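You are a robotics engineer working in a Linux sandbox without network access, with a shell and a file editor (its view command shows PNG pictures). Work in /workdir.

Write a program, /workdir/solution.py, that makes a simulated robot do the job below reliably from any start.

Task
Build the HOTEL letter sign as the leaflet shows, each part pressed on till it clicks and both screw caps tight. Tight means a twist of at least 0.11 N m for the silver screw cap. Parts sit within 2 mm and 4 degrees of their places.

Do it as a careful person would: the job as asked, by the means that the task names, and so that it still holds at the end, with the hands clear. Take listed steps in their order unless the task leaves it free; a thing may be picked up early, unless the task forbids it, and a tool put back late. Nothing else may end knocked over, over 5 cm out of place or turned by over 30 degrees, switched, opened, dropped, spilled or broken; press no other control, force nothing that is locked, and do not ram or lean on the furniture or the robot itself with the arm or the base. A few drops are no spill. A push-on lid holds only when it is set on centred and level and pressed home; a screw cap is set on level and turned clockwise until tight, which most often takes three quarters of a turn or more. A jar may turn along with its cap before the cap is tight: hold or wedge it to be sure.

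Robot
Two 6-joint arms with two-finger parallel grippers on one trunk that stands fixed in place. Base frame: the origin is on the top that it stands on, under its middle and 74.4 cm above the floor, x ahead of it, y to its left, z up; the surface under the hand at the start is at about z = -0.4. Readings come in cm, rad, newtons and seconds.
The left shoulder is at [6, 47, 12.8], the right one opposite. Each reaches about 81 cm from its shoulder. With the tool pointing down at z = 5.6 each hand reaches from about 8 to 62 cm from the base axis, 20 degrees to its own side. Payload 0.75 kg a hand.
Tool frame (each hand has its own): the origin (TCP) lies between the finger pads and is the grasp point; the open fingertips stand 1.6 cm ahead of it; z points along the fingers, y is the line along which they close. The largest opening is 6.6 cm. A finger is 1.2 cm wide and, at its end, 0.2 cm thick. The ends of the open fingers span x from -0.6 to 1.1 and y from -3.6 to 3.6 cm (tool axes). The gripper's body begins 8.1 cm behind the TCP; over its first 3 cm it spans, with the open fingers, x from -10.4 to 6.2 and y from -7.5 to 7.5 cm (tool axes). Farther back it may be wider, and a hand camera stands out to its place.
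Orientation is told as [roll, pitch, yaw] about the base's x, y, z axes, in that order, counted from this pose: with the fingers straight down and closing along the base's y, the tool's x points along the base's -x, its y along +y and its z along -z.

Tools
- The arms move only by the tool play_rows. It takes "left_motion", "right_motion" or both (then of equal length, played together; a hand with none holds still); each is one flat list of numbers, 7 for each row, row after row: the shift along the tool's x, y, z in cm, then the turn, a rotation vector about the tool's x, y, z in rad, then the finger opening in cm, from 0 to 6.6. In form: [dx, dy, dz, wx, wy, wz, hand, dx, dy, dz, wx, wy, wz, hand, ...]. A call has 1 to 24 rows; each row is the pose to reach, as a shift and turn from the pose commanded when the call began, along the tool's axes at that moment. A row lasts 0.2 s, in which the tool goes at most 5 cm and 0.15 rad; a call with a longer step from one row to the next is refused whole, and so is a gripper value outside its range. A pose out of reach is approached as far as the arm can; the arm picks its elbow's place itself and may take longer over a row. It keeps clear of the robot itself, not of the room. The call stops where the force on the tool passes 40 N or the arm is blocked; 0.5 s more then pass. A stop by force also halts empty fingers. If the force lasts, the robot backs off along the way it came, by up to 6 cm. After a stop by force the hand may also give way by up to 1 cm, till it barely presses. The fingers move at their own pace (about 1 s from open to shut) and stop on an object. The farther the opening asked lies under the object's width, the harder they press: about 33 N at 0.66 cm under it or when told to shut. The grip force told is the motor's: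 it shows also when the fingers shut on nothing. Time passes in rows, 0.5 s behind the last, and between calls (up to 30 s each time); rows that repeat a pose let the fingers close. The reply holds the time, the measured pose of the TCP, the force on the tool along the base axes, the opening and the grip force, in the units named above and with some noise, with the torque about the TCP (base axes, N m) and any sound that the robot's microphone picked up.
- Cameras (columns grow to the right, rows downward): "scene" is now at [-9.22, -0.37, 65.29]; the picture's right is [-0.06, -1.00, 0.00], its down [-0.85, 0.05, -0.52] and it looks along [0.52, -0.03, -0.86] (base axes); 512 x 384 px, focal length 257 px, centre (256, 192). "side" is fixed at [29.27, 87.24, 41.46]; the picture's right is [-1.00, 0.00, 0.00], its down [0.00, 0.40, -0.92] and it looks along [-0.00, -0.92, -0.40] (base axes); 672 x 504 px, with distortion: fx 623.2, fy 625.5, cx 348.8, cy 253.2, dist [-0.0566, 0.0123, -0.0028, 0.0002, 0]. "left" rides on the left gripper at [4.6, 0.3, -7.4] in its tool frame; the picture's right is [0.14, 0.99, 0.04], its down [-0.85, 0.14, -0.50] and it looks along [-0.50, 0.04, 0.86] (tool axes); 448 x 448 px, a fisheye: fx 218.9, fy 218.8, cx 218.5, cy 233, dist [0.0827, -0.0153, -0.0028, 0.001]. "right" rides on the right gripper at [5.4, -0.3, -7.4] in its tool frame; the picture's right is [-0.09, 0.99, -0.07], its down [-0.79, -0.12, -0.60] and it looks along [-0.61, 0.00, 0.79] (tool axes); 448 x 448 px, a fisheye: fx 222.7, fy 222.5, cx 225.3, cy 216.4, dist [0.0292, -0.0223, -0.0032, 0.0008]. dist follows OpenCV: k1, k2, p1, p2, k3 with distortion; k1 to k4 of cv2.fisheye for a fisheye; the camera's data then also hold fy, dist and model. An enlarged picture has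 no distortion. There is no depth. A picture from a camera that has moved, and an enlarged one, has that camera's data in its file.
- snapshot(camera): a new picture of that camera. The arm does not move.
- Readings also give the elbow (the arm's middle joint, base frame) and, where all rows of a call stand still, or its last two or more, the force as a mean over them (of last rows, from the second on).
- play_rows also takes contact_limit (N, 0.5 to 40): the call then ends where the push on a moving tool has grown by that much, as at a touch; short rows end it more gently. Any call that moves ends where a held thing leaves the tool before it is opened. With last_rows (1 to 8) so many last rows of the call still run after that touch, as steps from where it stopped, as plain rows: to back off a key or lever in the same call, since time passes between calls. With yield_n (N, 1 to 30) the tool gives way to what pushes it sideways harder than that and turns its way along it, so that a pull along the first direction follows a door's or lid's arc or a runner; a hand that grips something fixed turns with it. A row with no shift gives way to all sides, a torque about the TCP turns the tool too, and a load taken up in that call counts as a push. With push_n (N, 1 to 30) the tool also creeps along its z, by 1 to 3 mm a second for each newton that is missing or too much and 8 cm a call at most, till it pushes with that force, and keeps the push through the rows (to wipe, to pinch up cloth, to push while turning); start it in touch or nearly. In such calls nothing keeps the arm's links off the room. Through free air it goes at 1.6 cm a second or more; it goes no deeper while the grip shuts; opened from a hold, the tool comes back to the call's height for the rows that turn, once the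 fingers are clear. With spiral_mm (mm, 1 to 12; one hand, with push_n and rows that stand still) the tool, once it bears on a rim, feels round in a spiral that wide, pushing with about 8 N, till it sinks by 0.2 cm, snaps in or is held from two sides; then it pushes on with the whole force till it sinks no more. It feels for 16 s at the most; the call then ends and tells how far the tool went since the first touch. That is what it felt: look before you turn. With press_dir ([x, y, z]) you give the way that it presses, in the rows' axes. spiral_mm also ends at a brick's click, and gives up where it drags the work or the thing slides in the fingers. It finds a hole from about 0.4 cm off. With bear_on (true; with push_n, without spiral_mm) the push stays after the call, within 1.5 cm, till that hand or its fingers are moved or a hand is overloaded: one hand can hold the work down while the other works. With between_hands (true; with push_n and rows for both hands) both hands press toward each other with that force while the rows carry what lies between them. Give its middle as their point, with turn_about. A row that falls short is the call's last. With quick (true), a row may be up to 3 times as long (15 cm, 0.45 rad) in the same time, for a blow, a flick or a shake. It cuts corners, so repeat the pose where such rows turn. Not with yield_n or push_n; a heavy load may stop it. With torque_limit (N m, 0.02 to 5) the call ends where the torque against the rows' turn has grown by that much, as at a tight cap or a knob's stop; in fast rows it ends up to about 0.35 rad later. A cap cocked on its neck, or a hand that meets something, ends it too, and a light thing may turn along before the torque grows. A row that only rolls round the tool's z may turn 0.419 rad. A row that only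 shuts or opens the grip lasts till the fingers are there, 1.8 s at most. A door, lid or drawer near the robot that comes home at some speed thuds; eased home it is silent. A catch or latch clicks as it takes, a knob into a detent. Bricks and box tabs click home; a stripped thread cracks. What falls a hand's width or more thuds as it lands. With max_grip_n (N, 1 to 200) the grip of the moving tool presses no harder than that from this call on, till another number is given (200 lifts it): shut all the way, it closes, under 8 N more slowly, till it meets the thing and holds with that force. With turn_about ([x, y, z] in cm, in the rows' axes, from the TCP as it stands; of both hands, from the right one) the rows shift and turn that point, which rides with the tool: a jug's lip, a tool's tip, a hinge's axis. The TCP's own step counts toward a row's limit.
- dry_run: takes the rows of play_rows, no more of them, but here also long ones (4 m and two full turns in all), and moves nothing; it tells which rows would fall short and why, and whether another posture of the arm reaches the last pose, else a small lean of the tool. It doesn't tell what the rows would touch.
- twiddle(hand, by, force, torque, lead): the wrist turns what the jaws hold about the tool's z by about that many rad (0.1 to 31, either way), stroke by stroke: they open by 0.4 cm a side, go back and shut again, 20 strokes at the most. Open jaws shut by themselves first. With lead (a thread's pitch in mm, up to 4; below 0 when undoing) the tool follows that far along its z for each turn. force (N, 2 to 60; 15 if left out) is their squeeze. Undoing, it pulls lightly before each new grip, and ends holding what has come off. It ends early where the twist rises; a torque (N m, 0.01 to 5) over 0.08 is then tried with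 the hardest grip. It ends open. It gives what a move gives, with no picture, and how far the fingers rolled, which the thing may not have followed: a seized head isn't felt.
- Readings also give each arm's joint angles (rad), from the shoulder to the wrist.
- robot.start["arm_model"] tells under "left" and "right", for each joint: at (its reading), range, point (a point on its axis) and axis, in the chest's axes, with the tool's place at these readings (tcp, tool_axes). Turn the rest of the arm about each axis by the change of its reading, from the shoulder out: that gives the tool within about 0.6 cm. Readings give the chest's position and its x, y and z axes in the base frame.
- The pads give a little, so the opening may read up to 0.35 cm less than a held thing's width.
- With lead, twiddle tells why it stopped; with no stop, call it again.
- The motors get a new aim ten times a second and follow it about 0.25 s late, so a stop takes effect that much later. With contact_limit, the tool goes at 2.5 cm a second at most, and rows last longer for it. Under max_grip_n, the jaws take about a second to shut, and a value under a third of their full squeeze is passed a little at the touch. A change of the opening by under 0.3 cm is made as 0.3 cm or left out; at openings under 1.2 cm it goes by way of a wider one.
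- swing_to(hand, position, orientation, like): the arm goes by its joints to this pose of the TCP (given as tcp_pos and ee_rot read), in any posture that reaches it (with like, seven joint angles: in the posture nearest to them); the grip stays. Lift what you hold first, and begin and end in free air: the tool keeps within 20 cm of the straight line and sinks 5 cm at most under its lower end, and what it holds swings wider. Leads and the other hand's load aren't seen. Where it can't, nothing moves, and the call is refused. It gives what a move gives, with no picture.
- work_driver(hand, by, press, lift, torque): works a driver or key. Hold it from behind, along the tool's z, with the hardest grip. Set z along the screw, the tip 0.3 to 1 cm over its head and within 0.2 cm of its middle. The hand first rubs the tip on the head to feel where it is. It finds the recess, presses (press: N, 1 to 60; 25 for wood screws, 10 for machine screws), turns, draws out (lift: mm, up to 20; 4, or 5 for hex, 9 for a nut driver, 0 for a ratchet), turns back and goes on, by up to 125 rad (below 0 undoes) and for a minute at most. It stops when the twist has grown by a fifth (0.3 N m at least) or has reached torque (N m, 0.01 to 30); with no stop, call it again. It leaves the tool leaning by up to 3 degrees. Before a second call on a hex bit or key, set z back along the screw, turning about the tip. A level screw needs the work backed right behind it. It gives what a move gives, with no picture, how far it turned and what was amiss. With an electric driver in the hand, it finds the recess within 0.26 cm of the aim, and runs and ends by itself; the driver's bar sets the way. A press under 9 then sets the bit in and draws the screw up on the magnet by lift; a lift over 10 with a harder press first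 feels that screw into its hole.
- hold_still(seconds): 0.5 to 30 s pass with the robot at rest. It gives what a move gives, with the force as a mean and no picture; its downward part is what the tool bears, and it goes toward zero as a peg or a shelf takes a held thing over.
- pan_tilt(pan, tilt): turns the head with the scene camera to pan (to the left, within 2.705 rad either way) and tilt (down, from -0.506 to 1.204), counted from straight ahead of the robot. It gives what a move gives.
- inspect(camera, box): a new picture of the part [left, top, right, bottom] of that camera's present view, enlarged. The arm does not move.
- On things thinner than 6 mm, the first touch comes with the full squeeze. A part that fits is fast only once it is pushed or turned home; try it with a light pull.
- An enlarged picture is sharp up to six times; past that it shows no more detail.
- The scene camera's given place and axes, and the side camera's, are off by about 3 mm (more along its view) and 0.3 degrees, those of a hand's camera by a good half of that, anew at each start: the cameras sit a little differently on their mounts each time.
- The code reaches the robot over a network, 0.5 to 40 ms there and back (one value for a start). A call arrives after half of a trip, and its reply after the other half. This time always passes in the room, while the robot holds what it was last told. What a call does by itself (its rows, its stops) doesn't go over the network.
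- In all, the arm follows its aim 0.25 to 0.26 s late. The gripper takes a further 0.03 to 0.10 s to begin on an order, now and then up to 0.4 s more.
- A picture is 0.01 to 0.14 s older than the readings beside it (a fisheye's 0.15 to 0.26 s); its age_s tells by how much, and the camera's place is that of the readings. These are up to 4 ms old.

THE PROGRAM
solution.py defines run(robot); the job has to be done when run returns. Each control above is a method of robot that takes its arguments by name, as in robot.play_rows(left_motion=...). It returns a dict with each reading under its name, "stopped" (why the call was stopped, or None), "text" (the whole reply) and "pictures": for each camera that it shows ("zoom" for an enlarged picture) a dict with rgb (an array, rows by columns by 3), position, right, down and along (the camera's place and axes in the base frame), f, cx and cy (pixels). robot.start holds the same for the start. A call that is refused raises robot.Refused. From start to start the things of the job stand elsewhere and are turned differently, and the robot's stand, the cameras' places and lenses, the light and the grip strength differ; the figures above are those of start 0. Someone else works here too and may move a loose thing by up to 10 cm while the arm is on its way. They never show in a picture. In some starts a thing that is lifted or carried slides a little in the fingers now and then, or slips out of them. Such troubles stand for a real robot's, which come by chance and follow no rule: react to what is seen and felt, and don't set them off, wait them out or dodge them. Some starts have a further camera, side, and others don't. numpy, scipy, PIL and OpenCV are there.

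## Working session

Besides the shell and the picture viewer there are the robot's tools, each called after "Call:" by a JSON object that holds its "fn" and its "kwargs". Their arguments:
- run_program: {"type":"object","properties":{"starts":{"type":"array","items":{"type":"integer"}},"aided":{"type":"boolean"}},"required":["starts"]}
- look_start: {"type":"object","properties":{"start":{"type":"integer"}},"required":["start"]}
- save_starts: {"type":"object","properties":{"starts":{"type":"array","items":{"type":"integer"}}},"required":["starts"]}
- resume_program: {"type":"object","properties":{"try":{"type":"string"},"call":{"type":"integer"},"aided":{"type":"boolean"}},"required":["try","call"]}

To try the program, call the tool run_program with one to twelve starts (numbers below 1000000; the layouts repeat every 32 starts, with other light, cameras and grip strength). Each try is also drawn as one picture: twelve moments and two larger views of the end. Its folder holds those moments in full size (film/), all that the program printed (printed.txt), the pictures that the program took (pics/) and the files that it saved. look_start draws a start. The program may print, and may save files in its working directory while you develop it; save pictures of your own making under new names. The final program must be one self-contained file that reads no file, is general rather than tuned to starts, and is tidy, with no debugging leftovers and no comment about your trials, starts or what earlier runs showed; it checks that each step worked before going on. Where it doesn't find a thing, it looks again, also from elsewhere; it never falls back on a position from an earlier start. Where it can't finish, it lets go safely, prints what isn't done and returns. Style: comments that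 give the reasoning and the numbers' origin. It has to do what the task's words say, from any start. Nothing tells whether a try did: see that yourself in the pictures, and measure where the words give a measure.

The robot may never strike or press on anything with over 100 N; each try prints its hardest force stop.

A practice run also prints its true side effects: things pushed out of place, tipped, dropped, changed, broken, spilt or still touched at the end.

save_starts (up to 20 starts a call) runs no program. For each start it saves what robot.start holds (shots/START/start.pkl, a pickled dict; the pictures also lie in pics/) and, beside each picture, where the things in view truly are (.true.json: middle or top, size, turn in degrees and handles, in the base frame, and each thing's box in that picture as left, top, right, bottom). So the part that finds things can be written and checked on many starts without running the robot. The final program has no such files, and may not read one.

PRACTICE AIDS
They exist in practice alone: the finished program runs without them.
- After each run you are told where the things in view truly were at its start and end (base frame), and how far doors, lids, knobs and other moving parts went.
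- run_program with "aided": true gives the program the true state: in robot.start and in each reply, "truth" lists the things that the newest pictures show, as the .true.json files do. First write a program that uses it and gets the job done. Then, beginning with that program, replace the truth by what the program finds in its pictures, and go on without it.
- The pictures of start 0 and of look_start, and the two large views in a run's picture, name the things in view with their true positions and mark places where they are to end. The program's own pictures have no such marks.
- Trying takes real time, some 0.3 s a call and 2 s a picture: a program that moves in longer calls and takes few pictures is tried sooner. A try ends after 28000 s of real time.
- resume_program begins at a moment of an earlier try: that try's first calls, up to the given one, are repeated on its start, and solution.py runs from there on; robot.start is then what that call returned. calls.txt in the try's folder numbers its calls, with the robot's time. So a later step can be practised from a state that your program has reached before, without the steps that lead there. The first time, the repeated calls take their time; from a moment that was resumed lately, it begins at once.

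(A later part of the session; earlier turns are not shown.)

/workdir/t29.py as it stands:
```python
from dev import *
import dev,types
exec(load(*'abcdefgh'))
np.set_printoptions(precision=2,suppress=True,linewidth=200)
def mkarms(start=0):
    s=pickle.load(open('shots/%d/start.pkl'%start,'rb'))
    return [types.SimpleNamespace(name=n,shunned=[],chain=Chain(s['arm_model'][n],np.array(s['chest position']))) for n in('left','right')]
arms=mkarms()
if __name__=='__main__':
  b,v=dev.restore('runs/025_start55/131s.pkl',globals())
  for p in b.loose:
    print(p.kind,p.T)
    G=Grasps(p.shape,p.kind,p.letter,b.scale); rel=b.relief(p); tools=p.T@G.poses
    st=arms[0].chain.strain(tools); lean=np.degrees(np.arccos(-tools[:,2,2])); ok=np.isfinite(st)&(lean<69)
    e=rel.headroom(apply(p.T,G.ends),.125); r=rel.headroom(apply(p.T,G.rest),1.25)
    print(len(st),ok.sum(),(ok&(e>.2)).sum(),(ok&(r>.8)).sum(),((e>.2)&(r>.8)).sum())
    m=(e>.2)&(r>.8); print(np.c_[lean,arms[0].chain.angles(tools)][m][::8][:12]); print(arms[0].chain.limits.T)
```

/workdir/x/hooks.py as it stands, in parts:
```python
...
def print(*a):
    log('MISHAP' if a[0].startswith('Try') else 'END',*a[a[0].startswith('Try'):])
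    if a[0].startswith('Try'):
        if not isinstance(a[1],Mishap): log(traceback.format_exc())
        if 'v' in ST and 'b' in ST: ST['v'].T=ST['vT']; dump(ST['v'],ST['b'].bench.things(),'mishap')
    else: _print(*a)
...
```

Call:
{"fn": "run_program", "kwargs": {"starts": [226,227,228,229,230,231,232,233,234,235,236,237]}}

```text
start 226: the program ran to its end; ended at 1581 s after 892 calls; force stops 0; side effects: none; picture: runs/065_start226/film.png
truly, at the start (base frame, cm): grey light module middle [49.6, 26.7, 0.9], turned 20.0 degrees; grey light module middle [50.2, 19.0, 1.1], turned -8.0 degrees; grey light module middle [53.0, 9.7, 0.9], turned -176.0 degrees; grey light module middle [52.8, -0.3, 0.9], turned 93.0 degrees; grey light module middle [51.7, -6.0, 0.9], turned -82.0 degrees; white letter h block middle [42.3, 2.9, 1.6], turned 93.0 degrees; white letter o block middle [42.7, -5.0, 1.6], turned 160.0 degrees; white letter t block middle [39.2, 30.2, 1.6], turned 132.0 degrees; white letter e block middle [42.3, 18.3, 1.6], turned -14.0 degrees; white letter l block middle [41.1, 9.9, 1.6], turned 97.0 degrees; yellow letter h face middle [46.2, -42.9, 0.5], turned 80.0 degrees; yellow letter o face middle [25.5, -39.5, 0.9], turned -105.0 degrees; yellow letter t face middle [41.9, -20.2, 0.9], turned 92.0 degrees; yellow letter e face middle [42.5, -28.7, 0.9], turned 81.0 degrees; yellow letter l face middle [44.5, -11.6, 0.9], turned 98.0 degrees; red light bar middle [51.9, -18.2, 1.2], turned -80.0 degrees
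truly, at the end (base frame, cm): grey light module middle [30.6, 3.5, 1.7], turned 92.0 degrees; grey light module middle [30.3, 10.7, 1.7], turned 93.0 degrees; grey light module middle [31.3, -10.9, 1.7], turned 93.0 degrees; grey light module middle [31.0, -5.4, 1.7], turned -87.0 degrees; grey light module middle [31.6, -18.1, 1.7], turned 92.0 degrees; white letter h block middle [30.3, 9.0, 2.8], turned -86.0 degrees; white letter o block middle [30.7, 1.8, 2.8], turned 93.0 degrees; white letter t block middle [31.0, -5.4, 2.8], turned -88.0 degrees; white letter e block middle [31.3, -12.6, 2.8], turned -87.0 degrees; white letter l block middle [31.7, -19.8, 2.8], turned -87.0 degrees; yellow letter h face middle [30.3, 9.0, 4.0], turned -86.0 degrees; yellow letter o face middle [30.7, 1.8, 4.0], turned -87.0 degrees; yellow letter t face middle [31.0, -5.4, 4.0], turned -88.0 degrees; yellow letter e face middle [31.3, -12.6, 4.0], turned -87.0 degrees; yellow letter l face middle [31.7, -19.8, 4.0], turned -87.0 degrees; red light bar middle [25.3, -5.7, 1.8], turned -87.0 degrees
Trying anew: the fingers don't get round the part
Cap 1 is tight at 0.21 N m.
Cap 2 is tight at 0.15 N m.
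The sign is built.

start 227: the program ran to its end; ended at 1459 s after 885 calls; force stops 0; side effects: none; picture: runs/065_start227/film.png
truly, at the start (base frame, cm): grey light module middle [51.7, 33.0, 0.8], turned -18.0 degrees; grey light module middle [50.9, 20.5, 0.8], turned 17.0 degrees; grey light module middle [50.5, 13.9, 0.8], turned 136.0 degrees; grey light module middle [48.6, 6.7, 0.8], turned 91.0 degrees; grey light module middle [49.7, 3.0, 0.8], turned -156.0 degrees; white letter h block middle [40.1, 27.5, 1.4], turned 98.0 degrees; white letter o block middle [40.2, 9.4, 1.4], turned -108.0 degrees; white letter t block middle [34.9, 36.6, 1.4], turned -64.0 degrees; white letter e block middle [42.5, 19.0, 1.4], turned -98.0 degrees; white letter l block middle [39.4, 1.4, 1.4], turned 84.0 degrees; yellow letter h face middle [36.1, -32.3, 0.6], turned 67.0 degrees; yellow letter o face middle [39.7, -6.0, 0.6], turned -110.0 degrees; yellow letter t face middle [38.4, -22.2, 0.6], turned 132.0 degrees; yellow letter e face middle [22.8, -36.0, 0.6], turned -51.0 degrees; yellow letter l face middle [40.0, -13.4, 0.6], turned -97.0 degrees; red light bar middle [47.6, -9.4, 0.7], turned -87.0 degrees
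truly, at the end (base frame, cm): grey light module middle [28.8, 10.1, 1.5], turned -92.0 degrees; grey light module middle [28.3, -4.7, 1.5], turned 88.0 degrees; grey light module middle [29.0, 17.5, 1.5], turned -92.0 degrees; grey light module middle [28.5, 1.0, 1.5], turned -92.0 degrees; grey light module middle [28.1, -12.1, 1.5], turned 88.0 degrees; white letter h block middle [28.9, 15.7, 2.5], turned 88.0 degrees; white letter o block middle [28.7, 8.3, 2.5], turned -92.0 degrees; white letter t block middle [28.5, 1.0, 2.5], turned -93.0 degrees; white letter e block middle [28.3, -6.4, 2.5], turned -92.0 degrees; white letter l block middle [28.1, -13.8, 2.5], turned -92.0 degrees; yellow letter h face middle [28.9, 15.7, 3.8], turned 87.0 degrees; yellow letter o face middle [28.7, 8.3, 3.8], turned -92.0 degrees; yellow letter t face middle [28.5, 1.0, 3.8], turned -93.0 degrees; yellow letter e face middle [28.3, -6.4, 3.8], turned -92.0 degrees; yellow letter l face middle [28.1, -13.8, 3.8], turned -92.0 degrees; red light bar middle [22.6, 1.1, 1.6], turned 88.0 degrees
Trying anew: stopped in row 8 (left hand): the held thing left the tool; the commanded pose is now the measured one
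Trying anew: stopped in row 4 (left hand): the held thing left the tool; the commanded pose is now the measured one
Trying anew: stopped in row 7 (left hand): the held thing left the tool; the commanded pose is now the measured one
Trying anew: the fingers don't get round the part
Cap 1 is tight at 0.20 N m.
Trying anew: stopped in row 4 (right hand): the held thing left the tool; the commanded pose is now the measured one
Cap 2 is tight at 0.19 N m.
The sign is built.

start 228: the program ran to its end; ended at 1568 s after 871 calls; force stops 0; side effects: none; picture: runs/065_start228/film.png
truly, at the start (base frame, cm): grey light module middle [41.5, 19.1, 1.4], turned 130.0 degrees; grey light module middle [50.5, 17.3, 1.4], turned 1.0 degrees; grey light module middle [50.6, 12.3, 1.4], turned -114.0 degrees; grey light module middle [50.3, 3.5, 1.4], turned 53.0 degrees; grey light module middle [50.2, -0.5, 1.4], turned 42.0 degrees; white letter h block middle [42.5, 3.8, 2.0], turned 12.0 degrees; white letter o block middle [43.9, -4.5, 2.0], turned 86.0 degrees; white letter t block middle [40.9, 32.9, 2.0], turned -176.0 degrees; white letter e block middle [51.5, 37.1, 1.2], turned -140.0 degrees; white letter l block middle [39.2, 11.4, 2.0], turned 116.0 degrees; yellow letter h face middle [46.1, -41.5, 1.0], turned -137.0 degrees; yellow letter o face middle [42.7, -19.3, 1.2], turned -79.0 degrees; yellow letter t face middle [41.7, -12.1, 1.2], turned 91.0 degrees; yellow letter e face middle [29.9, -40.8, 1.2], turned -67.0 degrees; yellow letter l face middle [44.9, -29.4, 1.2], turned -95.0 degrees; red light bar middle [50.8, -18.3, 1.3], turned -80.0 degrees
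truly, at the end (base frame, cm): grey light module middle [29.2, 11.1, 2.1], turned 95.0 degrees; grey light module middle [29.9, 3.9, 2.1], turned 96.0 degrees; grey light module middle [30.8, -5.0, 2.1], turned -84.0 degrees; grey light module middle [31.3, -10.5, 2.1], turned -85.0 degrees; grey light module middle [32.0, -17.7, 2.1], turned -85.0 degrees; white letter h block middle [29.4, 9.4, 3.1], turned -85.0 degrees; white letter o block middle [30.1, 2.2, 3.1], turned -85.0 degrees; white letter t block middle [30.8, -5.0, 3.1], turned -84.0 degrees; white letter e block middle [31.4, -12.2, 3.1], turned -84.0 degrees; white letter l block middle [32.1, -19.4, 3.1], turned -85.0 degrees; yellow letter h face middle [29.4, 9.4, 4.4], turned 95.0 degrees; yellow letter o face middle [30.1, 2.2, 4.4], turned -84.0 degrees; yellow letter t face middle [30.8, -5.0, 4.4], turned -84.0 degrees; yellow letter e face middle [31.4, -12.2, 4.4], turned -84.0 degrees; yellow letter l face middle [32.1, -19.4, 4.4], turned -85.0 degrees; red light bar middle [25.0, -5.6, 2.2], turned 95.0 degrees
Trying anew: stopped in row 16 (left hand): the held thing left the tool; the commanded pose is now the measured one
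Cap 2 is tight at 0.23 N m.
Cap 1 is tight at 0.20 N m.
The sign is built.

start 229: the program ran to its end; ended at 1624 s after 917 calls; force stops 0; side effects: none; picture: runs/065_start229/film.png
truly, at the start (base frame, cm): grey light module middle [41.1, 40.1, 1.0], turned -3.0 degrees; grey light module middle [50.9, 22.9, 1.1], turned 132.0 degrees; grey light module middle [45.4, 18.4, 1.0], turned -173.0 degrees; grey light module middle [48.8, 13.2, 1.1], turned 64.0 degrees; grey light module middle [51.1, -0.1, 1.0], turned -85.0 degrees; white letter h block middle [40.7, 10.7, 1.7], turned 112.0 degrees; white letter o block middle [42.3, 3.8, 1.7], turned -69.0 degrees; white letter t block middle [35.1, 39.7, 1.7], turned 93.0 degrees; white letter e block middle [38.0, 28.5, 1.7], turned 109.0 degrees; white letter l block middle [40.3, 19.1, 1.7], turned -57.0 degrees; yellow letter h face middle [46.2, -36.0, 0.9], turned -2.0 degrees; yellow letter o face middle [43.3, -4.1, 0.9], turned 120.0 degrees; yellow letter t face middle [29.1, -33.3, 0.9], turned 141.0 degrees; yellow letter e face middle [43.2, -14.7, 0.9], turned 114.0 degrees; yellow letter l face middle [44.0, -22.5, 0.9], turned 51.0 degrees; red light bar middle [50.3, -12.5, 1.2], turned 94.0 degrees
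truly, at the end (base frame, cm): grey light module middle [28.7, -4.3, 1.8], turned 93.0 degrees; grey light module middle [27.6, 18.9, 1.8], turned -87.0 degrees; grey light module middle [28.5, 1.6, 1.8], turned -87.0 degrees; grey light module middle [28.0, 11.1, 1.8], turned 93.0 degrees; grey light module middle [29.1, -12.1, 1.8], turned -87.0 degrees; white letter h block middle [27.7, 17.0, 2.9], turned 94.0 degrees; white letter o block middle [28.1, 9.3, 2.9], turned 94.0 degrees; white letter t block middle [28.5, 1.6, 2.9], turned -87.0 degrees; white letter e block middle [28.8, -6.2, 2.9], turned -87.0 degrees; white letter l block middle [29.2, -13.9, 2.9], turned -87.0 degrees; yellow letter h face middle [27.7, 17.0, 4.3], turned 94.0 degrees; yellow letter o face middle [28.1, 9.3, 4.3], turned 94.0 degrees; yellow letter t face middle [28.5, 1.6, 4.3], turned -87.0 degrees; yellow letter e face middle [28.8, -6.2, 4.3], turned -87.0 degrees; yellow letter l face middle [29.2, -13.9, 4.3], turned -87.0 degrees; red light bar middle [22.3, 1.3, 1.9], turned 93.0 degrees
Trying anew: stopped in row 9 (left hand): the held thing left the tool; the commanded pose is now the measured one
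Trying anew: stopped in row 5 (left hand): the held thing left the tool; the commanded pose is now the measured one
Cap 1 is tight at 0.23 N m.
Cap 2 is tight at 0.21 N m.
The sign is built.

start 230: the program ran to its end; ended at 1332 s after 770 calls; force stops 0; side effects: none; picture: runs/065_start230/film.png
truly, at the start (base frame, cm): grey light module middle [48.8, 32.0, 0.9], turned -147.0 degrees; grey light module middle [49.8, 21.6, 1.0], turned 167.0 degrees; grey light module middle [50.1, 10.6, 1.0], turned -61.0 degrees; grey light module middle [47.4, 7.7, 0.9], turned -147.0 degrees; grey light module middle [53.0, -6.0, 0.9], turned 121.0 degrees; white letter h block middle [41.5, 5.1, 1.6], turned -162.0 degrees; white letter o block middle [41.3, 21.9, 1.6], turned -124.0 degrees; white letter t block middle [41.5, 13.5, 1.6], turned -91.0 degrees; white letter e block middle [45.1, -2.3, 1.6], turned -72.0 degrees; white letter l block middle [30.5, 34.2, 1.6], turned 14.0 degrees; yellow letter h face middle [47.2, -34.2, 0.8], turned -179.0 degrees; yellow letter o face middle [42.9, -12.3, 0.8], turned 88.0 degrees; yellow letter t face middle [45.8, -24.0, 0.8], turned 22.0 degrees; yellow letter e face middle [28.4, -39.5, 0.8], turned -174.0 degrees; yellow letter l face middle [36.9, -40.1, 0.8], turned -89.0 degrees; red light bar middle [50.3, -19.7, 1.1], turned 89.0 degrees
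truly, at the end (base frame, cm): grey light module middle [29.8, -4.5, 1.7], turned -84.0 degrees; grey light module middle [28.9, 5.0, 1.7], turned -85.0 degrees; grey light module middle [28.1, 12.7, 1.7], turned 96.0 degrees; grey light module middle [31.0, -18.0, 1.7], turned 95.0 degrees; grey light module middle [30.3, -10.4, 1.7], turned 96.0 degrees; white letter h block middle [28.3, 10.9, 2.8], turned -84.0 degrees; white letter o block middle [29.0, 3.2, 2.8], turned -84.0 degrees; white letter t block middle [29.8, -4.5, 2.8], turned -84.0 degrees; white letter e block middle [30.5, -12.2, 2.8], turned -84.0 degrees; white letter l block middle [31.2, -19.9, 2.8], turned -84.0 degrees; yellow letter h face middle [28.3, 10.9, 4.2], turned -84.0 degrees; yellow letter o face middle [29.0, 3.2, 4.2], turned 97.0 degrees; yellow letter t face middle [29.8, -4.5, 4.2], turned -84.0 degrees; yellow letter e face middle [30.5, -12.2, 4.2], turned -84.0 degrees; yellow letter l face middle [31.2, -19.9, 4.2], turned -84.0 degrees; red light bar middle [23.7, -5.1, 1.8], turned 95.0 degrees
Trying anew: the part has just been moved
Cap 1 is tight at 0.21 N m.
Cap 2 is tight at 0.18 N m.
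The sign is built.

start 231: the program ran to its end; ended at 1467 s after 868 calls; force stops 0; side effects: none; picture: runs/065_start231/film.png
truly, at the start (base frame, cm): grey light module middle [53.5, 33.4, 1.2], turned 80.0 degrees; grey light module middle [48.6, 21.5, 1.4], turned -122.0 degrees; grey light module middle [49.9, 15.6, 1.4], turned 18.0 degrees; grey light module middle [49.5, 6.8, 1.4], turned 0.0 degrees; grey light module middle [47.6, 1.4, 1.4], turned 168.0 degrees; white letter h block middle [42.2, 7.9, 2.0], turned 68.0 degrees; white letter o block middle [41.0, 15.8, 2.0], turned 81.0 degrees; white letter t block middle [55.9, 26.5, 1.7], turned 119.0 degrees; white letter e block middle [40.2, -1.9, 2.0], turned 91.0 degrees; white letter l block middle [40.5, 24.7, 2.0], turned -102.0 degrees; yellow letter h face middle [41.5, -26.7, 1.2], turned 37.0 degrees; yellow letter o face middle [45.0, -18.1, 1.2], turned 146.0 degrees; yellow letter t face middle [43.9, -37.4, 1.2], turned -77.0 degrees; yellow letter e face middle [39.8, -9.4, 1.2], turned -89.0 degrees; yellow letter l face middle [25.4, -32.9, 1.2], turned -103.0 degrees; red light bar middle [50.8, -17.1, 1.6], turned 92.0 degrees
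truly, at the end (base frame, cm): grey light module middle [28.7, 15.1, 2.1], turned 92.0 degrees; grey light module middle [29.2, -1.5, 2.1], turned 92.0 degrees; grey light module middle [28.9, 7.7, 2.1], turned 93.0 degrees; grey light module middle [29.6, -14.7, 2.1], turned 93.0 degrees; grey light module middle [29.4, -7.2, 2.1], turned 92.0 degrees; white letter h block middle [28.8, 13.4, 3.2], turned 93.0 degrees; white letter o block middle [29.0, 5.9, 3.2], turned 94.0 degrees; white letter t block middle [29.2, -1.5, 3.2], turned -87.0 degrees; white letter e block middle [29.5, -9.0, 3.2], turned -88.0 degrees; white letter l block middle [29.7, -16.4, 3.2], turned -87.0 degrees; yellow letter h face middle [28.8, 13.4, 4.5], turned 93.0 degrees; yellow letter o face middle [29.0, 5.9, 4.5], turned -86.0 degrees; yellow letter t face middle [29.2, -1.5, 4.5], turned -87.0 degrees; yellow letter e face middle [29.5, -9.0, 4.5], turned -87.0 degrees; yellow letter l face middle [29.7, -16.4, 4.5], turned -87.0 degrees; red light bar middle [23.3, -1.7, 2.2], turned 92.0 degrees
Trying anew: stopped in row 11 (left hand): the held thing left the tool; the commanded pose is now the measured one
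Trying anew: stopped in row 12 (left hand): the held thing left the tool; the commanded pose is now the measured one
Cap 1 is tight at 0.23 N m.
Trying anew: the part isn't where it was
Cap 2 is tight at 0.20 N m.
The sign is built.

start 232: the program ran to its end; ended at 2189 s after 1048 calls; force stops 0; side effects: none; picture: runs/065_start232/film.png
truly, at the start (base frame, cm): grey light module middle [58.2, 50.6, 1.6], turned 44.0 degrees; grey light module middle [56.0, 38.7, 1.6], turned 99.0 degrees; grey light module middle [54.3, 32.8, 1.6], turned -95.0 degrees; grey light module middle [55.4, 20.1, 1.6], turned -6.0 degrees; grey light module middle [50.2, 17.9, 1.6], turned -146.0 degrees; white letter h block middle [44.0, 26.6, 2.2], turned -97.0 degrees; white letter o block middle [42.5, 17.9, 2.2], turned -139.0 degrees; white letter t block middle [41.6, 52.9, 2.2], turned 137.0 degrees; white letter e block middle [44.3, 43.1, 2.2], turned -104.0 degrees; white letter l block middle [46.1, 35.2, 2.2], turned 89.0 degrees; yellow letter h face middle [43.8, 8.8, 1.4], turned 81.0 degrees; yellow letter o face middle [40.9, 0.5, 1.4], turned 61.0 degrees; yellow letter t face middle [34.5, -17.6, 1.4], turned -23.0 degrees; yellow letter e face middle [20.5, -14.1, 1.4], turned 134.0 degrees; yellow letter l face middle [40.1, -7.0, 1.4], turned -97.0 degrees; red light bar middle [51.4, 1.4, 1.7], turned 83.0 degrees
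truly, at the end (base frame, cm): grey light module middle [31.0, 12.7, 2.3], turned 85.0 degrees; grey light module middle [31.6, 18.4, 2.3], turned -95.0 degrees; grey light module middle [32.4, 27.7, 2.2], turned -95.0 degrees; grey light module middle [30.3, 5.2, 2.3], turned -95.0 degrees; grey light module middle [33.2, 35.2, 2.3], turned 85.0 degrees; white letter h block middle [33.0, 33.4, 3.3], turned -94.0 degrees; white letter o block middle [32.3, 25.9, 3.3], turned 86.0 degrees; white letter t block middle [31.6, 18.4, 3.3], turned -95.0 degrees; white letter e block middle [30.9, 10.9, 3.3], turned -94.0 degrees; white letter l block middle [30.2, 3.4, 3.3], turned -95.0 degrees; yellow letter h face middle [33.0, 33.4, 4.7], turned 86.0 degrees; yellow letter o face middle [32.3, 25.9, 4.7], turned -94.0 degrees; yellow letter t face middle [31.6, 18.4, 4.7], turned -95.0 degrees; yellow letter e face middle [30.9, 10.9, 4.7], turned -94.0 degrees; yellow letter l face middle [30.2, 3.4, 4.7], turned -95.0 degrees; red light bar middle [25.6, 19.0, 2.4], turned 85.0 degrees
Trying anew: stopped in row 7 (left hand): the held thing left the tool; the commanded pose is now the measured one
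Trying anew: a fitted part has come loose
Trying anew: stopped in row 7 (left hand): the held thing left the tool; the commanded pose is now the measured one
Trying anew: a part is nowhere to be seen
Trying anew: the part isn't where it was
Trying anew: a part is nowhere to be seen
Trying anew: the part isn't where it was
Trying anew: stopped in row 4 (right hand): the held thing left the tool; the commanded pose is now the measured one
Cap 2 is tight at 0.20 N m.
Cap 1 is tight at 0.19 N m.
The sign is built.

start 233: the program ran to its end; ended at 1520 s after 841 calls; force stops 0; side effects: none; picture: runs/065_start233/film.png
truly, at the start (base frame, cm): grey light module middle [50.8, 19.1, 1.1], turned -6.0 degrees; grey light module middle [44.9, 19.5, 1.1], turned -85.0 degrees; grey light module middle [52.1, 12.6, 1.1], turned -99.0 degrees; grey light module middle [50.4, 4.5, 1.1], turned 137.0 degrees; grey light module middle [53.3, -3.9, 1.1], turned 177.0 degrees; white letter h block middle [42.9, 6.2, 1.8], turned 6.0 degrees; white letter o block middle [42.4, -1.9, 1.8], turned -85.0 degrees; white letter t block middle [47.4, 36.1, 1.7], turned -46.0 degrees; white letter e block middle [56.5, 32.7, 1.8], turned 104.0 degrees; white letter l block middle [44.5, 15.5, 1.8], turned 82.0 degrees; yellow letter h face middle [39.8, -25.8, 1.0], turned -91.0 degrees; yellow letter o face middle [43.3, -10.2, 1.0], turned -159.0 degrees; yellow letter t face middle [23.2, -33.3, 1.0], turned -145.0 degrees; yellow letter e face middle [41.9, -18.6, 1.0], turned 89.0 degrees; yellow letter l face middle [32.6, -36.1, 1.0], turned 165.0 degrees; red light bar middle [50.4, -18.5, 1.3], turned 66.0 degrees
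truly, at the end (base frame, cm): grey light module middle [31.3, 15.4, 1.9], turned 87.0 degrees; grey light module middle [29.6, -14.2, 1.9], turned 87.0 degrees; grey light module middle [30.1, -6.8, 1.9], turned 87.0 degrees; grey light module middle [30.4, -1.2, 1.9], turned -93.0 degrees; grey light module middle [30.9, 8.0, 1.9], turned -93.0 degrees; white letter h block middle [31.2, 13.6, 2.9], turned 88.0 degrees; white letter o block middle [30.8, 6.2, 2.9], turned 88.0 degrees; white letter t block middle [30.4, -1.2, 2.9], turned -93.0 degrees; white letter e block middle [30.0, -8.6, 2.9], turned -93.0 degrees; white letter l block middle [29.5, -16.0, 2.9], turned -93.0 degrees; yellow letter h face middle [31.2, 13.6, 4.2], turned 88.0 degrees; yellow letter o face middle [30.8, 6.2, 4.2], turned 88.0 degrees; yellow letter t face middle [30.4, -1.2, 4.2], turned -93.0 degrees; yellow letter e face middle [30.0, -8.6, 4.2], turned -93.0 degrees; yellow letter l face middle [29.5, -16.0, 4.2], turned -93.0 degrees; red light bar middle [24.5, -0.8, 2.0], turned -93.0 degrees
Cap 1 is tight at 0.19 N m.
Cap 2 is tight at 0.20 N m.
The sign is built.

start 234: the program ran to its end; ended at 1503 s after 859 calls; force stops 0; side effects: none; picture: runs/065_start234/film.png
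truly, at the start (base frame, cm): grey light module middle [47.1, 33.2, 0.4], turned -135.0 degrees; grey light module middle [48.0, 17.0, 1.3], turned 37.0 degrees; grey light module middle [50.0, 6.3, 1.2], turned 58.0 degrees; grey light module middle [48.4, -0.6, 1.3], turned 112.0 degrees; grey light module middle [47.4, -8.7, 1.2], turned 159.0 degrees; white letter h block middle [39.7, 2.5, 1.9], turned 83.0 degrees; white letter o block middle [37.6, -5.5, 1.9], turned -36.0 degrees; white letter t block middle [53.6, 22.1, 1.7], turned -107.0 degrees; white letter e block middle [39.1, 10.7, 1.9], turned 73.0 degrees; white letter l block middle [36.5, 23.9, 1.9], turned 105.0 degrees; yellow letter h face middle [44.3, -45.0, 0.8], turned -159.0 degrees; yellow letter o face middle [21.7, -38.8, 1.1], turned -115.0 degrees; yellow letter t face middle [39.0, -13.6, 1.1], turned 86.0 degrees; yellow letter e face middle [33.9, -35.8, 1.1], turned 132.0 degrees; yellow letter l face middle [38.3, -22.8, 1.1], turned 151.0 degrees; red light bar middle [46.1, -24.1, 1.4], turned 78.0 degrees
truly, at the end (base frame, cm): grey light module middle [27.9, -5.9, 2.0], turned 89.0 degrees; grey light module middle [28.2, 10.3, 2.0], turned 89.0 degrees; grey light module middle [28.1, 3.1, 2.0], turned -91.0 degrees; grey light module middle [27.7, -18.7, 2.0], turned -91.0 degrees; grey light module middle [27.8, -11.4, 2.0], turned -92.0 degrees; white letter h block middle [28.2, 8.6, 3.0], turned -91.0 degrees; white letter o block middle [28.1, 1.4, 3.0], turned -91.0 degrees; white letter t block middle [27.9, -5.9, 3.0], turned -92.0 degrees; white letter e block middle [27.8, -13.2, 3.0], turned -92.0 degrees; white letter l block middle [27.6, -20.4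, 3.0], turned -92.0 degrees; yellow letter h face middle [28.2, 8.6, 4.3], turned 89.0 degrees; yellow letter o face middle [28.1, 1.4, 4.3], turned -91.0 degrees; yellow letter t face middle [27.9, -5.9, 4.3], turned -92.0 degrees; yellow letter e face middle [27.8, -13.2, 4.3], turned -92.0 degrees; yellow letter l face middle [27.6, -20.4, 4.3], turned -92.0 degrees; red light bar middle [22.1, -5.8, 2.1], turned -91.0 degrees
Trying anew: the part isn't where it was
Trying anew: the part isn't in its seat
Cap 1 is tight at 0.19 N m.
Cap 2 is tight at 0.19 N m.
The sign is built.

start 235: the program ran to its end; ended at 1455 s after 820 calls; force stops 0; side effects: none; picture: runs/065_start235/film.png
truly, at the start (base frame, cm): grey light module middle [39.6, 31.6, 0.1], turned 160.0 degrees; grey light module middle [50.1, 12.2, 1.1], turned 71.0 degrees; grey light module middle [50.5, 7.2, 1.1], turned -56.0 degrees; grey light module middle [51.5, -13.3, 0.9], turned -110.0 degrees; grey light module middle [49.9, -5.5, 1.1], turned 41.0 degrees; white letter h block middle [43.6, -0.5, 1.6], turned 76.0 degrees; white letter o block middle [42.3, -9.0, 1.6], turned 165.0 degrees; white letter t block middle [53.4, 30.1, 0.8], turned -63.0 degrees; white letter e block middle [43.7, 8.3, 1.6], turned 87.0 degrees; white letter l block middle [44.4, 17.5, 1.6], turned 20.0 degrees; yellow letter h face middle [42.1, -16.9, 0.8], turned 89.0 degrees; yellow letter o face middle [47.1, -41.4, 0.8], turned 26.0 degrees; yellow letter t face middle [24.8, -37.8, 0.8], turned 141.0 degrees; yellow letter e face middle [41.9, -24.9, 0.8], turned 76.0 degrees; yellow letter l face middle [33.0, -36.7, 0.8], turned 24.0 degrees; red light bar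 middle [51.4, -25.5, 1.2], turned 84.0 degrees
truly, at the end (base frame, cm): grey light module middle [30.7, 0.3, 1.7], turned -92.0 degrees; grey light module middle [30.9, 7.6, 1.7], turned 88.0 degrees; grey light module middle [30.3, -14.3, 1.7], turned 88.0 degrees; grey light module middle [30.4, -8.7, 1.7], turned -91.0 degrees; grey light module middle [30.1, -21.6, 1.7], turned 88.0 degrees; white letter h block middle [30.8, 5.9, 2.8], turned -91.0 degrees; white letter o block middle [30.6, -1.4, 2.8], turned 88.0 degrees; white letter t block middle [30.4, -8.7, 2.8], turned -91.0 degrees; white letter e block middle [30.2, -16.0, 2.8], turned -92.0 degrees; white letter l block middle [30.0, -23.3, 2.8], turned -92.0 degrees; yellow letter h face middle [30.8, 5.9, 4.0], turned -92.0 degrees; yellow letter o face middle [30.6, -1.4, 4.0], turned 88.0 degrees; yellow letter t face middle [30.4, -8.7, 4.0], turned -91.0 degrees; yellow letter e face middle [30.2, -16.0, 4.0], turned -92.0 degrees; yellow letter l face middle [30.0, -23.3, 4.0], turned -92.0 degrees; red light bar middle [24.6, -8.5, 1.8], turned 88.0 degrees
Cap 1 is tight at 0.20 N m.
Cap 2 is tight at 0.21 N m.
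The sign is built.

start 236: the program ran to its end; ended at 1368 s after 771 calls; force stops 0; side effects: none; picture: runs/065_start236/film.png
truly, at the start (base frame, cm): grey light module middle [45.6, 40.6, 0.2], turned -43.0 degrees; grey light module middle [45.4, 25.3, 1.2], turned -71.0 degrees; grey light module middle [45.8, 17.1, 1.2], turned 133.0 degrees; grey light module middle [49.4, 9.3, 1.2], turned -40.0 degrees; grey light module middle [46.3, 1.8, 1.2], turned -30.0 degrees; white letter h block middle [38.7, 8.2, 1.8], turned 93.0 degrees; white letter o block middle [36.0, 34.2, 1.8], turned 85.0 degrees; white letter t block middle [37.1, 16.7, 1.8], turned 166.0 degrees; white letter e block middle [38.6, 0.4, 1.8], turned 95.0 degrees; white letter l block middle [37.0, 26.6, 1.8], turned 103.0 degrees; yellow letter h face middle [38.8, -30.6, 1.0], turned 137.0 degrees; yellow letter o face middle [39.3, -9.0, 1.0], turned 163.0 degrees; yellow letter t face middle [41.7, -40.9, 0.5], turned 70.0 degrees; yellow letter e face middle [21.5, -36.0, 1.0], turned -122.0 degrees; yellow letter l face middle [42.1, -20.9, 1.0], turned 159.0 degrees; red light bar middle [50.6, -12.9, 1.3], turned 100.0 degrees
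truly, at the end (base frame, cm): grey light module middle [27.8, -6.9, 1.9], turned 96.0 degrees; grey light module middle [27.3, -1.1, 1.9], turned -84.0 degrees; grey light module middle [26.4, 8.2, 1.9], turned -84.0 degrees; grey light module middle [25.7, 15.7, 1.9], turned 96.0 degrees; grey light module middle [28.5, -14.4, 1.9], turned -84.0 degrees; white letter h block middle [25.9, 13.9, 3.0], turned 96.0 degrees; white letter o block middle [26.6, 6.4, 3.0], turned 97.0 degrees; white letter t block middle [27.3, -1.1, 3.0], turned -84.0 degrees; white letter e block middle [28.0, -8.7, 3.0], turned -83.0 degrees; white letter l block middle [28.7, -16.2, 3.0], turned -83.0 degrees; yellow letter h face middle [25.9, 13.9, 4.3], turned -84.0 degrees; yellow letter o face middle [26.6, 6.4, 4.3], turned -83.0 degrees; yellow letter t face middle [27.3, -1.1, 4.3], turned -83.0 degrees; yellow letter e face middle [28.0, -8.7, 4.3], turned -83.0 degrees; yellow letter l face middle [28.7, -16.2, 4.3], turned -83.0 degrees; red light bar middle [21.3, -1.7, 2.0], turned 96.0 degrees
Cap 1 is tight at 0.20 N m.
Cap 2 is tight at 0.20 N m.
The sign is built.

start 237: the program ran to its end; ended at 1436 s after 831 calls; force stops 0; side effects: none; picture: runs/065_start237/film.png
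truly, at the start (base frame, cm): grey light module middle [44.7, 33.4, 0.5], turned 132.0 degrees; grey light module middle [46.3, 16.6, 1.5], turned 163.0 degrees; grey light module middle [50.1, -1.1, 1.4], turned 65.0 degrees; grey light module middle [51.1, -14.2, 1.4], turned -173.0 degrees; grey light module middle [48.9, -5.4, 1.4], turned -175.0 degrees; white letter h block middle [41.1, 1.4, 2.1], turned 81.0 degrees; white letter o block middle [40.1, -6.6, 2.1], turned -134.0 degrees; white letter t block middle [33.4, 32.8, 1.7], turned 158.0 degrees; white letter e block middle [42.9, 10.3, 2.1], turned -155.0 degrees; white letter l block middle [30.7, 22.7, 2.1], turned 65.0 degrees; yellow letter h face middle [21.8, -41.6, 1.3], turned -87.0 degrees; yellow letter o face middle [33.7, -40.2, 1.3], turned -177.0 degrees; yellow letter t face middle [40.6, -14.6, 1.3], turned 120.0 degrees; yellow letter e face middle [41.0, -22.7, 1.3], turned 92.0 degrees; yellow letter l face middle [40.1, -31.7, 1.3], turned -170.0 degrees; red light bar middle [47.7, -22.9, 1.6], turned 95.0 degrees
truly, at the end (base frame, cm): grey light module middle [28.1, -7.2, 2.2], turned -86.0 degrees; grey light module middle [27.2, 9.4, 2.2], turned -87.0 degrees; grey light module middle [27.6, 2.0, 2.2], turned 93.0 degrees; grey light module middle [28.4, -12.8, 2.2], turned 93.0 degrees; grey light module middle [28.8, -20.2, 2.2], turned 94.0 degrees; white letter h block middle [27.3, 7.7, 3.2], turned -87.0 degrees; white letter o block middle [27.7, 0.2, 3.2], turned 93.0 degrees; white letter t block middle [28.1, -7.2, 3.2], turned -86.0 degrees; white letter e block middle [28.5, -14.6, 3.2], turned -86.0 degrees; white letter l block middle [28.9, -22.0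, 3.2], turned -85.0 degrees; yellow letter h face middle [27.3, 7.7, 4.5], turned -87.0 degrees; yellow letter o face middle [27.7, 0.2, 4.5], turned 94.0 degrees; yellow letter t face middle [28.1, -7.2, 4.5], turned -85.0 degrees; yellow letter e face middle [28.5, -14.6, 4.5], turned -86.0 degrees; yellow letter l face middle [28.9, -22.0, 4.5], turned -85.0 degrees; red light bar middle [22.2, -7.5, 2.3], turned 93.0 degrees
Trying anew: the part isn't where it was
Trying anew: a fitted part has come loose
Cap 2 is tight at 0.20 N m.
Cap 1 is tight at 0.18 N m.
The sign is built.
```

```bash
cd /workdir; export OMP_NUM_THREADS=1 OPENBLAS_NUM_THREADS=1; cmp solution.py runs/065_start226/solution.py && echo same; python3 ends2.py 065; python3 t74.py 065
```

```text
same
start226 plate moved [-0.3  0.9] caps ['0.97 [ 0.2 -0.1]', '0.92 [0.2 0.2]']
start227 plate moved [ 1.4 -0.4] caps ['0.89 [ 0.1 -0.2]', '0.95 [0.2 0.1]']
start228 plate moved [0.8 1.6] caps ['0.97 [ 0.2 -0.3]', '0.96 [0.2 0.2]']
start229 plate moved [-1.2 -0.9] caps ['0.96 [ 0.2 -0.1]', '0.96 [0.2 0.3]']
start230 plate moved [-1.   0.1] caps ['0.96 [ 0.2 -0.2]', '0.94 [0.2 0.2]']
start231 plate moved [0.2 0.5] caps ['0.94 [ 0.2 -0.3]', '0.97 [0.2 0.2]']
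start232 plate moved [ 2.3 -1.8] caps ['0.90 [0.3 0. ]', '0.98 [0.3 0.4]']
start233 plate moved [-0.8  0.3] caps ['0.89 [0.2 0. ]', '0.93 [0.2 0.2]']
start234 plate moved [-0.6  1.2] caps ['0.95 [ 0.2 -0.1]', '0.95 [0.3 0.4]']
start235 plate moved [-0.9 -0.2] caps ['0.90 [ 0.2 -0.2]', '0.95 [0.2 0.1]']
start236 plate moved [-0.5  0.2] caps ['0.91 [ 0.1 -0.1]', '0.97 [0.1 0.5]']
start237 plate moved [-0.6  0.5] caps ['0.87 [ 0.2 -0.1]', '0.91 [0.2 0. ]']
065_start226 18 0.97 -> 0.97 lift [-0.4  0.4  0.4 -0.4] shift 1.3
065_start227 18 0.94 -> 0.94 lift [ 0.2 -0.4 -0.5  0.1] shift 2.8
065_start228 18 0.97 -> 0.97 lift [ 0.1 -0.1 -0.   0.1] shift 2.0
065_start229 18 0.98 -> 0.98 lift [-0.3  0.3  0.3 -0.3] shift 1.6
065_start230 18 0.98 -> 0.98 lift [ 0.1 -0.  -0.1  0.1] shift 1.1
065_start231 18 0.98 -> 0.98 lift [-0.1 -0.6 -0.6 -0.1] shift 1.1
065_start232 18 0.97 -> 0.98 lift [0.3 0.6 0.5 0.2] shift 2.9
065_start233 18 0.97 -> 0.97 lift [-0.2  0.3  0.3 -0.2] shift 1.2
065_start234 18 0.97 -> 0.97 lift [-0.2  0.1  0.2 -0.1] shift 1.6
065_start235 18 0.97 -> 0.97 lift [0.2 0.2 0.1 0.2] shift 1.1
065_start236 18 0.98 -> 0.98 lift [-1.7  0.3  0.4 -1.7] shift 1.2
065_start237 18 0.97 -> 0.97 lift [ 0.3 -0.  -0.1  0.3] shift 1.0
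```

View /workdir/v/a.png

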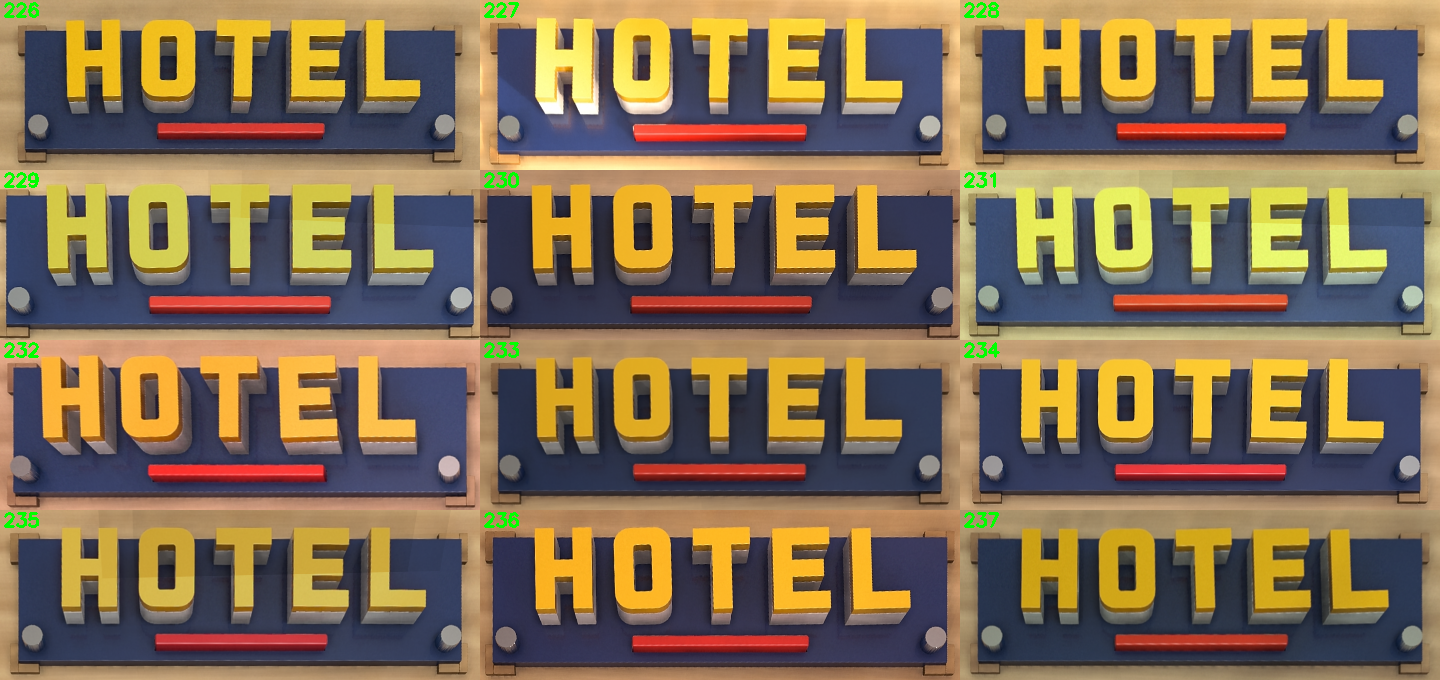

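```bash
cd /workdir; cat ends2.py; echo ------; cat t74.py; echo ------; ls runs/065_start236; ls runs | tail -15
```

```text
# hook-free runs: the last panorama of each run, and where the caps are fitted in it against their seats (mm)
from t29 import *
import t29,sys,types
ims=[]
for d in sorted(glob.glob('runs/%s_*'%sys.argv[1])):
    Z=sorted(glob.glob(d+'/pics/*_zoom.png'),key=lambda f:int(os.path.basename(f).split('_')[0])); N=[int(os.path.basename(f).split('_')[0]) for f in Z]
    n=next((i for i in range(1,len(N)) if N[i]!=N[i-1]+1),len(N))
    v=joined([pic(f) for f in Z[:n]]); T,k=find_plate(v); w=joined([pic(f) for f in Z[-n:]]); w.T=v.T
    sh=kit_shapes(k); b=types.SimpleNamespace(plate=Body(sh['plate',''],T),scale=k,seated=[])
    def fill():
        b.seated=[]
        for kind,cnt in(('block',5),('face',5),('bar',1),('cap',2)):
            for i in range(cnt):
                L=LETTERS[i] if cnt==5 else ''; p=Body(sh[kind,L],seats_of(b,kind,i)[0],kind,L); p.seat=i; b.seated.append(p)
    fill(); b.plate.T=fit_body(w,b.plate,b.seated,spread((.3,.3,.01),(1e-4,1e-4,.01))).T; fill()
    out=[]
    for p in b.seated[-2:]:
        f=fit_body(w,p,[b.plate],spread((.15,.15,.001),.01)); out.append('%.2f %s'%(f.score,np.round(10*(f.T-p.T)[:2,3],1)))
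    print(d[9:],'plate moved',np.round(10*(b.plate.T-T)[:2,3],1),'caps',out)
    y,x=np.mgrid[9:-8:170j,-24:24:480j]; im=np.uint8(w.sample(w.project(apply(b.plate.T,np.dstack([x,y,0*x])))))
    cv2.putText(im,d.split('start')[1],(3,16),0,.6,(0,255,0),2); ims.append(im)
mont(ims,'v/a.png',3,1)
------
# lift of the plate's corners (mm) in the last survey of each run, from a fit with free tilt
from t29 import *
import t29,sys,types
def measure(w,plate,others,T0,k):
    f0=fit_body(w,plate.at(T0),others,spread((.3,.3,.01),(1e-4,1e-4,.01)))
    f=fit_body(w,plate.at(T0),others,spread((.3,.3,.3),(.01,.015,.01),T0))
    C=np.array([(x,y,0) for x,y in rectangle(0,0,23.5*k,6.5*k)])
    d=10*(apply(f.T,C)-apply(T0,C))
    return '%.2f -> %.2f lift %s shift %.1f'%(f0.score,f.score,np.round(d[:,2],1),norm(d[:,:2]).max())
for run in sys.argv[1:]:
  for d in sorted(glob.glob('runs/%s_*'%run)):
    S=sorted(glob.glob(d+'/*s.pkl'))
    if S:
        T0=pickle.load(open(S[0],'rb'))[1]
        v,T,k,grey,cl,(L,Se)=pickle.load(open(S[-1],'rb')); w=View.__new__(View); vars(w).update(v); w.rgb=np.float32(w.rgb)
        sh=kit_shapes(k); print(d[5:],len(Se),measure(w,Body(sh['plate',''],T),[Body(sh[a,c],P,a,c) for a,c,P in L+Se],T0,k),flush=True)
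        continue
    Z=sorted(glob.glob(d+'/pics/*_zoom.png'),key=lambda f:int(os.path.basename(f).split('_')[0])); N=[int(os.path.basename(f).split('_')[0]) for f in Z]
    if not Z: continue
    n=next((i for i in range(1,len(N)) if N[i]!=N[i-1]+1),len(N))
    v=joined([pic(f) for f in Z[:n]]); T,k=find_plate(v); w=joined([pic(f) for f in Z[-n:]]); w.T=v.T
    sh=kit_shapes(k); b=types.SimpleNamespace(plate=Body(sh['plate',''],T),scale=k,seated=[])
    for kind,cnt in(('block',5),('face',5),('bar',1),('cap',2)):
        for i in range(cnt):
            L=LETTERS[i] if cnt==5 else ''; p=Body(sh[kind,L],seats_of(b,kind,i)[0],kind,L); p.seat=i; b.seated.append(p)
    print(d[5:],18,measure(w,b.plate,b.seated,T,k),flush=True)
------
calls.txt
film
film.png
pics
printed.txt
solution.py
062_start225
063_start225
064_start225
065_start226
065_start227
065_start228
065_start229
065_start230
065_start231
065_start232
065_start233
065_start234
065_start235
065_start236
065_start237
```

```bash
cd /workdir; for d in runs/065_*; do echo "== $d"; cat $d/printed.txt | cut -c1-170 | head -30; done
```

```text
== runs/065_start226
Trying anew: the fingers don't get round the part
Cap 1 is tight at 0.21 N m.
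Cap 2 is tight at 0.15 N m.
The sign is built.
== runs/065_start227
Trying anew: stopped in row 8 (left hand): the held thing left the tool; the commanded pose is now the measured one
Trying anew: stopped in row 4 (left hand): the held thing left the tool; the commanded pose is now the measured one
Trying anew: stopped in row 7 (left hand): the held thing left the tool; the commanded pose is now the measured one
Trying anew: the fingers don't get round the part
Cap 1 is tight at 0.20 N m.
Trying anew: stopped in row 4 (right hand): the held thing left the tool; the commanded pose is now the measured one
Cap 2 is tight at 0.19 N m.
The sign is built.
== runs/065_start228
Trying anew: stopped in row 16 (left hand): the held thing left the tool; the commanded pose is now the measured one
Cap 2 is tight at 0.23 N m.
Cap 1 is tight at 0.20 N m.
The sign is built.
== runs/065_start229
Trying anew: stopped in row 9 (left hand): the held thing left the tool; the commanded pose is now the measured one
Trying anew: stopped in row 5 (left hand): the held thing left the tool; the commanded pose is now the measured one
Cap 1 is tight at 0.23 N m.
Cap 2 is tight at 0.21 N m.
The sign is built.
== runs/065_start230
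Trying anew: the part has just been moved
Cap 1 is tight at 0.21 N m.
Cap 2 is tight at 0.18 N m.
The sign is built.
== runs/065_start231
Trying anew: stopped in row 11 (left hand): the held thing left the tool; the commanded pose is now the measured one
Trying anew: stopped in row 12 (left hand): the held thing left the tool; the commanded pose is now the measured one
Cap 1 is tight at 0.23 N m.
Trying anew: the part isn't where it was
Cap 2 is tight at 0.20 N m.
The sign is built.
== runs/065_start232
Trying anew: stopped in row 7 (left hand): the held thing left the tool; the commanded pose is now the measured one
Trying anew: a fitted part has come loose
Trying anew: stopped in row 7 (left hand): the held thing left the tool; the commanded pose is now the measured one
Trying anew: a part is nowhere to be seen
Trying anew: the part isn't where it was
Trying anew: a part is nowhere to be seen
Trying anew: the part isn't where it was
Trying anew: stopped in row 4 (right hand): the held thing left the tool; the commanded pose is now the measured one
Cap 2 is tight at 0.20 N m.
Cap 1 is tight at 0.19 N m.
The sign is built.
== runs/065_start233
Cap 1 is tight at 0.19 N m.
Cap 2 is tight at 0.20 N m.
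The sign is built.
== runs/065_start234
Trying anew: the part isn't where it was
Trying anew: the part isn't in its seat
Cap 1 is tight at 0.19 N m.
Cap 2 is tight at 0.19 N m.
The sign is built.
== runs/065_start235
Cap 1 is tight at 0.20 N m.
Cap 2 is tight at 0.21 N m.
The sign is built.
== runs/065_start236
Cap 1 is tight at 0.20 N m.
Cap 2 is tight at 0.20 N m.
The sign is built.
== runs/065_start237
Trying anew: the part isn't where it was
Trying anew: a fitted part has come loose
Cap 2 is tight at 0.20 N m.
Cap 1 is tight at 0.18 N m.
The sign is built.
```

```bash
cd /workdir; wc -l solution.py; grep -nE '^(import|from) ' solution.py; echo '-- file/aid use:'; grep -nE 'truth|open\(|pickle|imread|imwrite|np\.load|np\.save|\.json|os\.|sleep' solution.py; echo '-- trial talk:'; grep -niE 'start [0-9]+|run [0-9]+|trial|earlier run|debug|TODO|hack' solution.py; python3 -m pyflakes solution.py 2>&1 | head; python3 -c "import ast;ast.parse(open('solution.py').read());print('parses')"; sed -n 1,45p solution.py
```

```text
2460 solution.py
19:import collections
20:import copy
21:import functools
22:import itertools
24:import cv2
25:import numpy as np
26:from scipy.optimize import linear_sum_assignment
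-- file/aid use:
-- trial talk:
2459:    todo = [f"{kind} {i + 1}" for kind, i in job.open_seats()]
2460:    print("Not done: " + ", ".join(todo) if todo else "The sign is built.")
python3.13: No module named pyflakes
parses
"""Builds the HOTEL letter sign, in the order that its leaflet shows.

The plate lies in its stops. Five light modules go into its slots, LEDs up; the
five white letter blocks over the modules; the yellow faces onto the blocks'
pegs; the red bar into the groove; and the two screw caps onto the studs.

- Finding: the scene camera's enlarged pictures are joined to one, in which the
  outlines of the plate and the parts are sought and fitted.
- Reaching: the arms' readings are off by degrees, the seats have 0.3 mm of play.
  So each picture of a hand camera is also used to calibrate that arm.
- Fitting: a part is lowered onto its seat, stirred until it sinks in, let go,
  and pressed with the fingertips. It counts as done when its click is heard,
  a cap when the twist has risen.
- Mishaps: each step is checked. When a check fails, the robot sets down what it
  holds, looks over the bench anew, and goes on from what it sees there. A last
  look checks that the plate is still in its stops and each part in its seat.
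"""

import collections
import copy
import functools
import itertools

import cv2
import numpy as np
from scipy.optimize import linear_sum_assignment

UP = np.array([0.0, 0.0, 1.0])


# --------------------------------------------------------------------------
# Poses (4 x 4 matrices; cm and rad throughout)
# --------------------------------------------------------------------------

def norm(v):
    return np.linalg.norm(v, axis=-1)


def unit(v):
    v = np.asarray(v, float)
    return v / np.maximum(norm(v), 1e-9)[..., None]


def ramp(value, zero, one):
    return np.clip((value - zero) / (one - zero), 0, 1)
```

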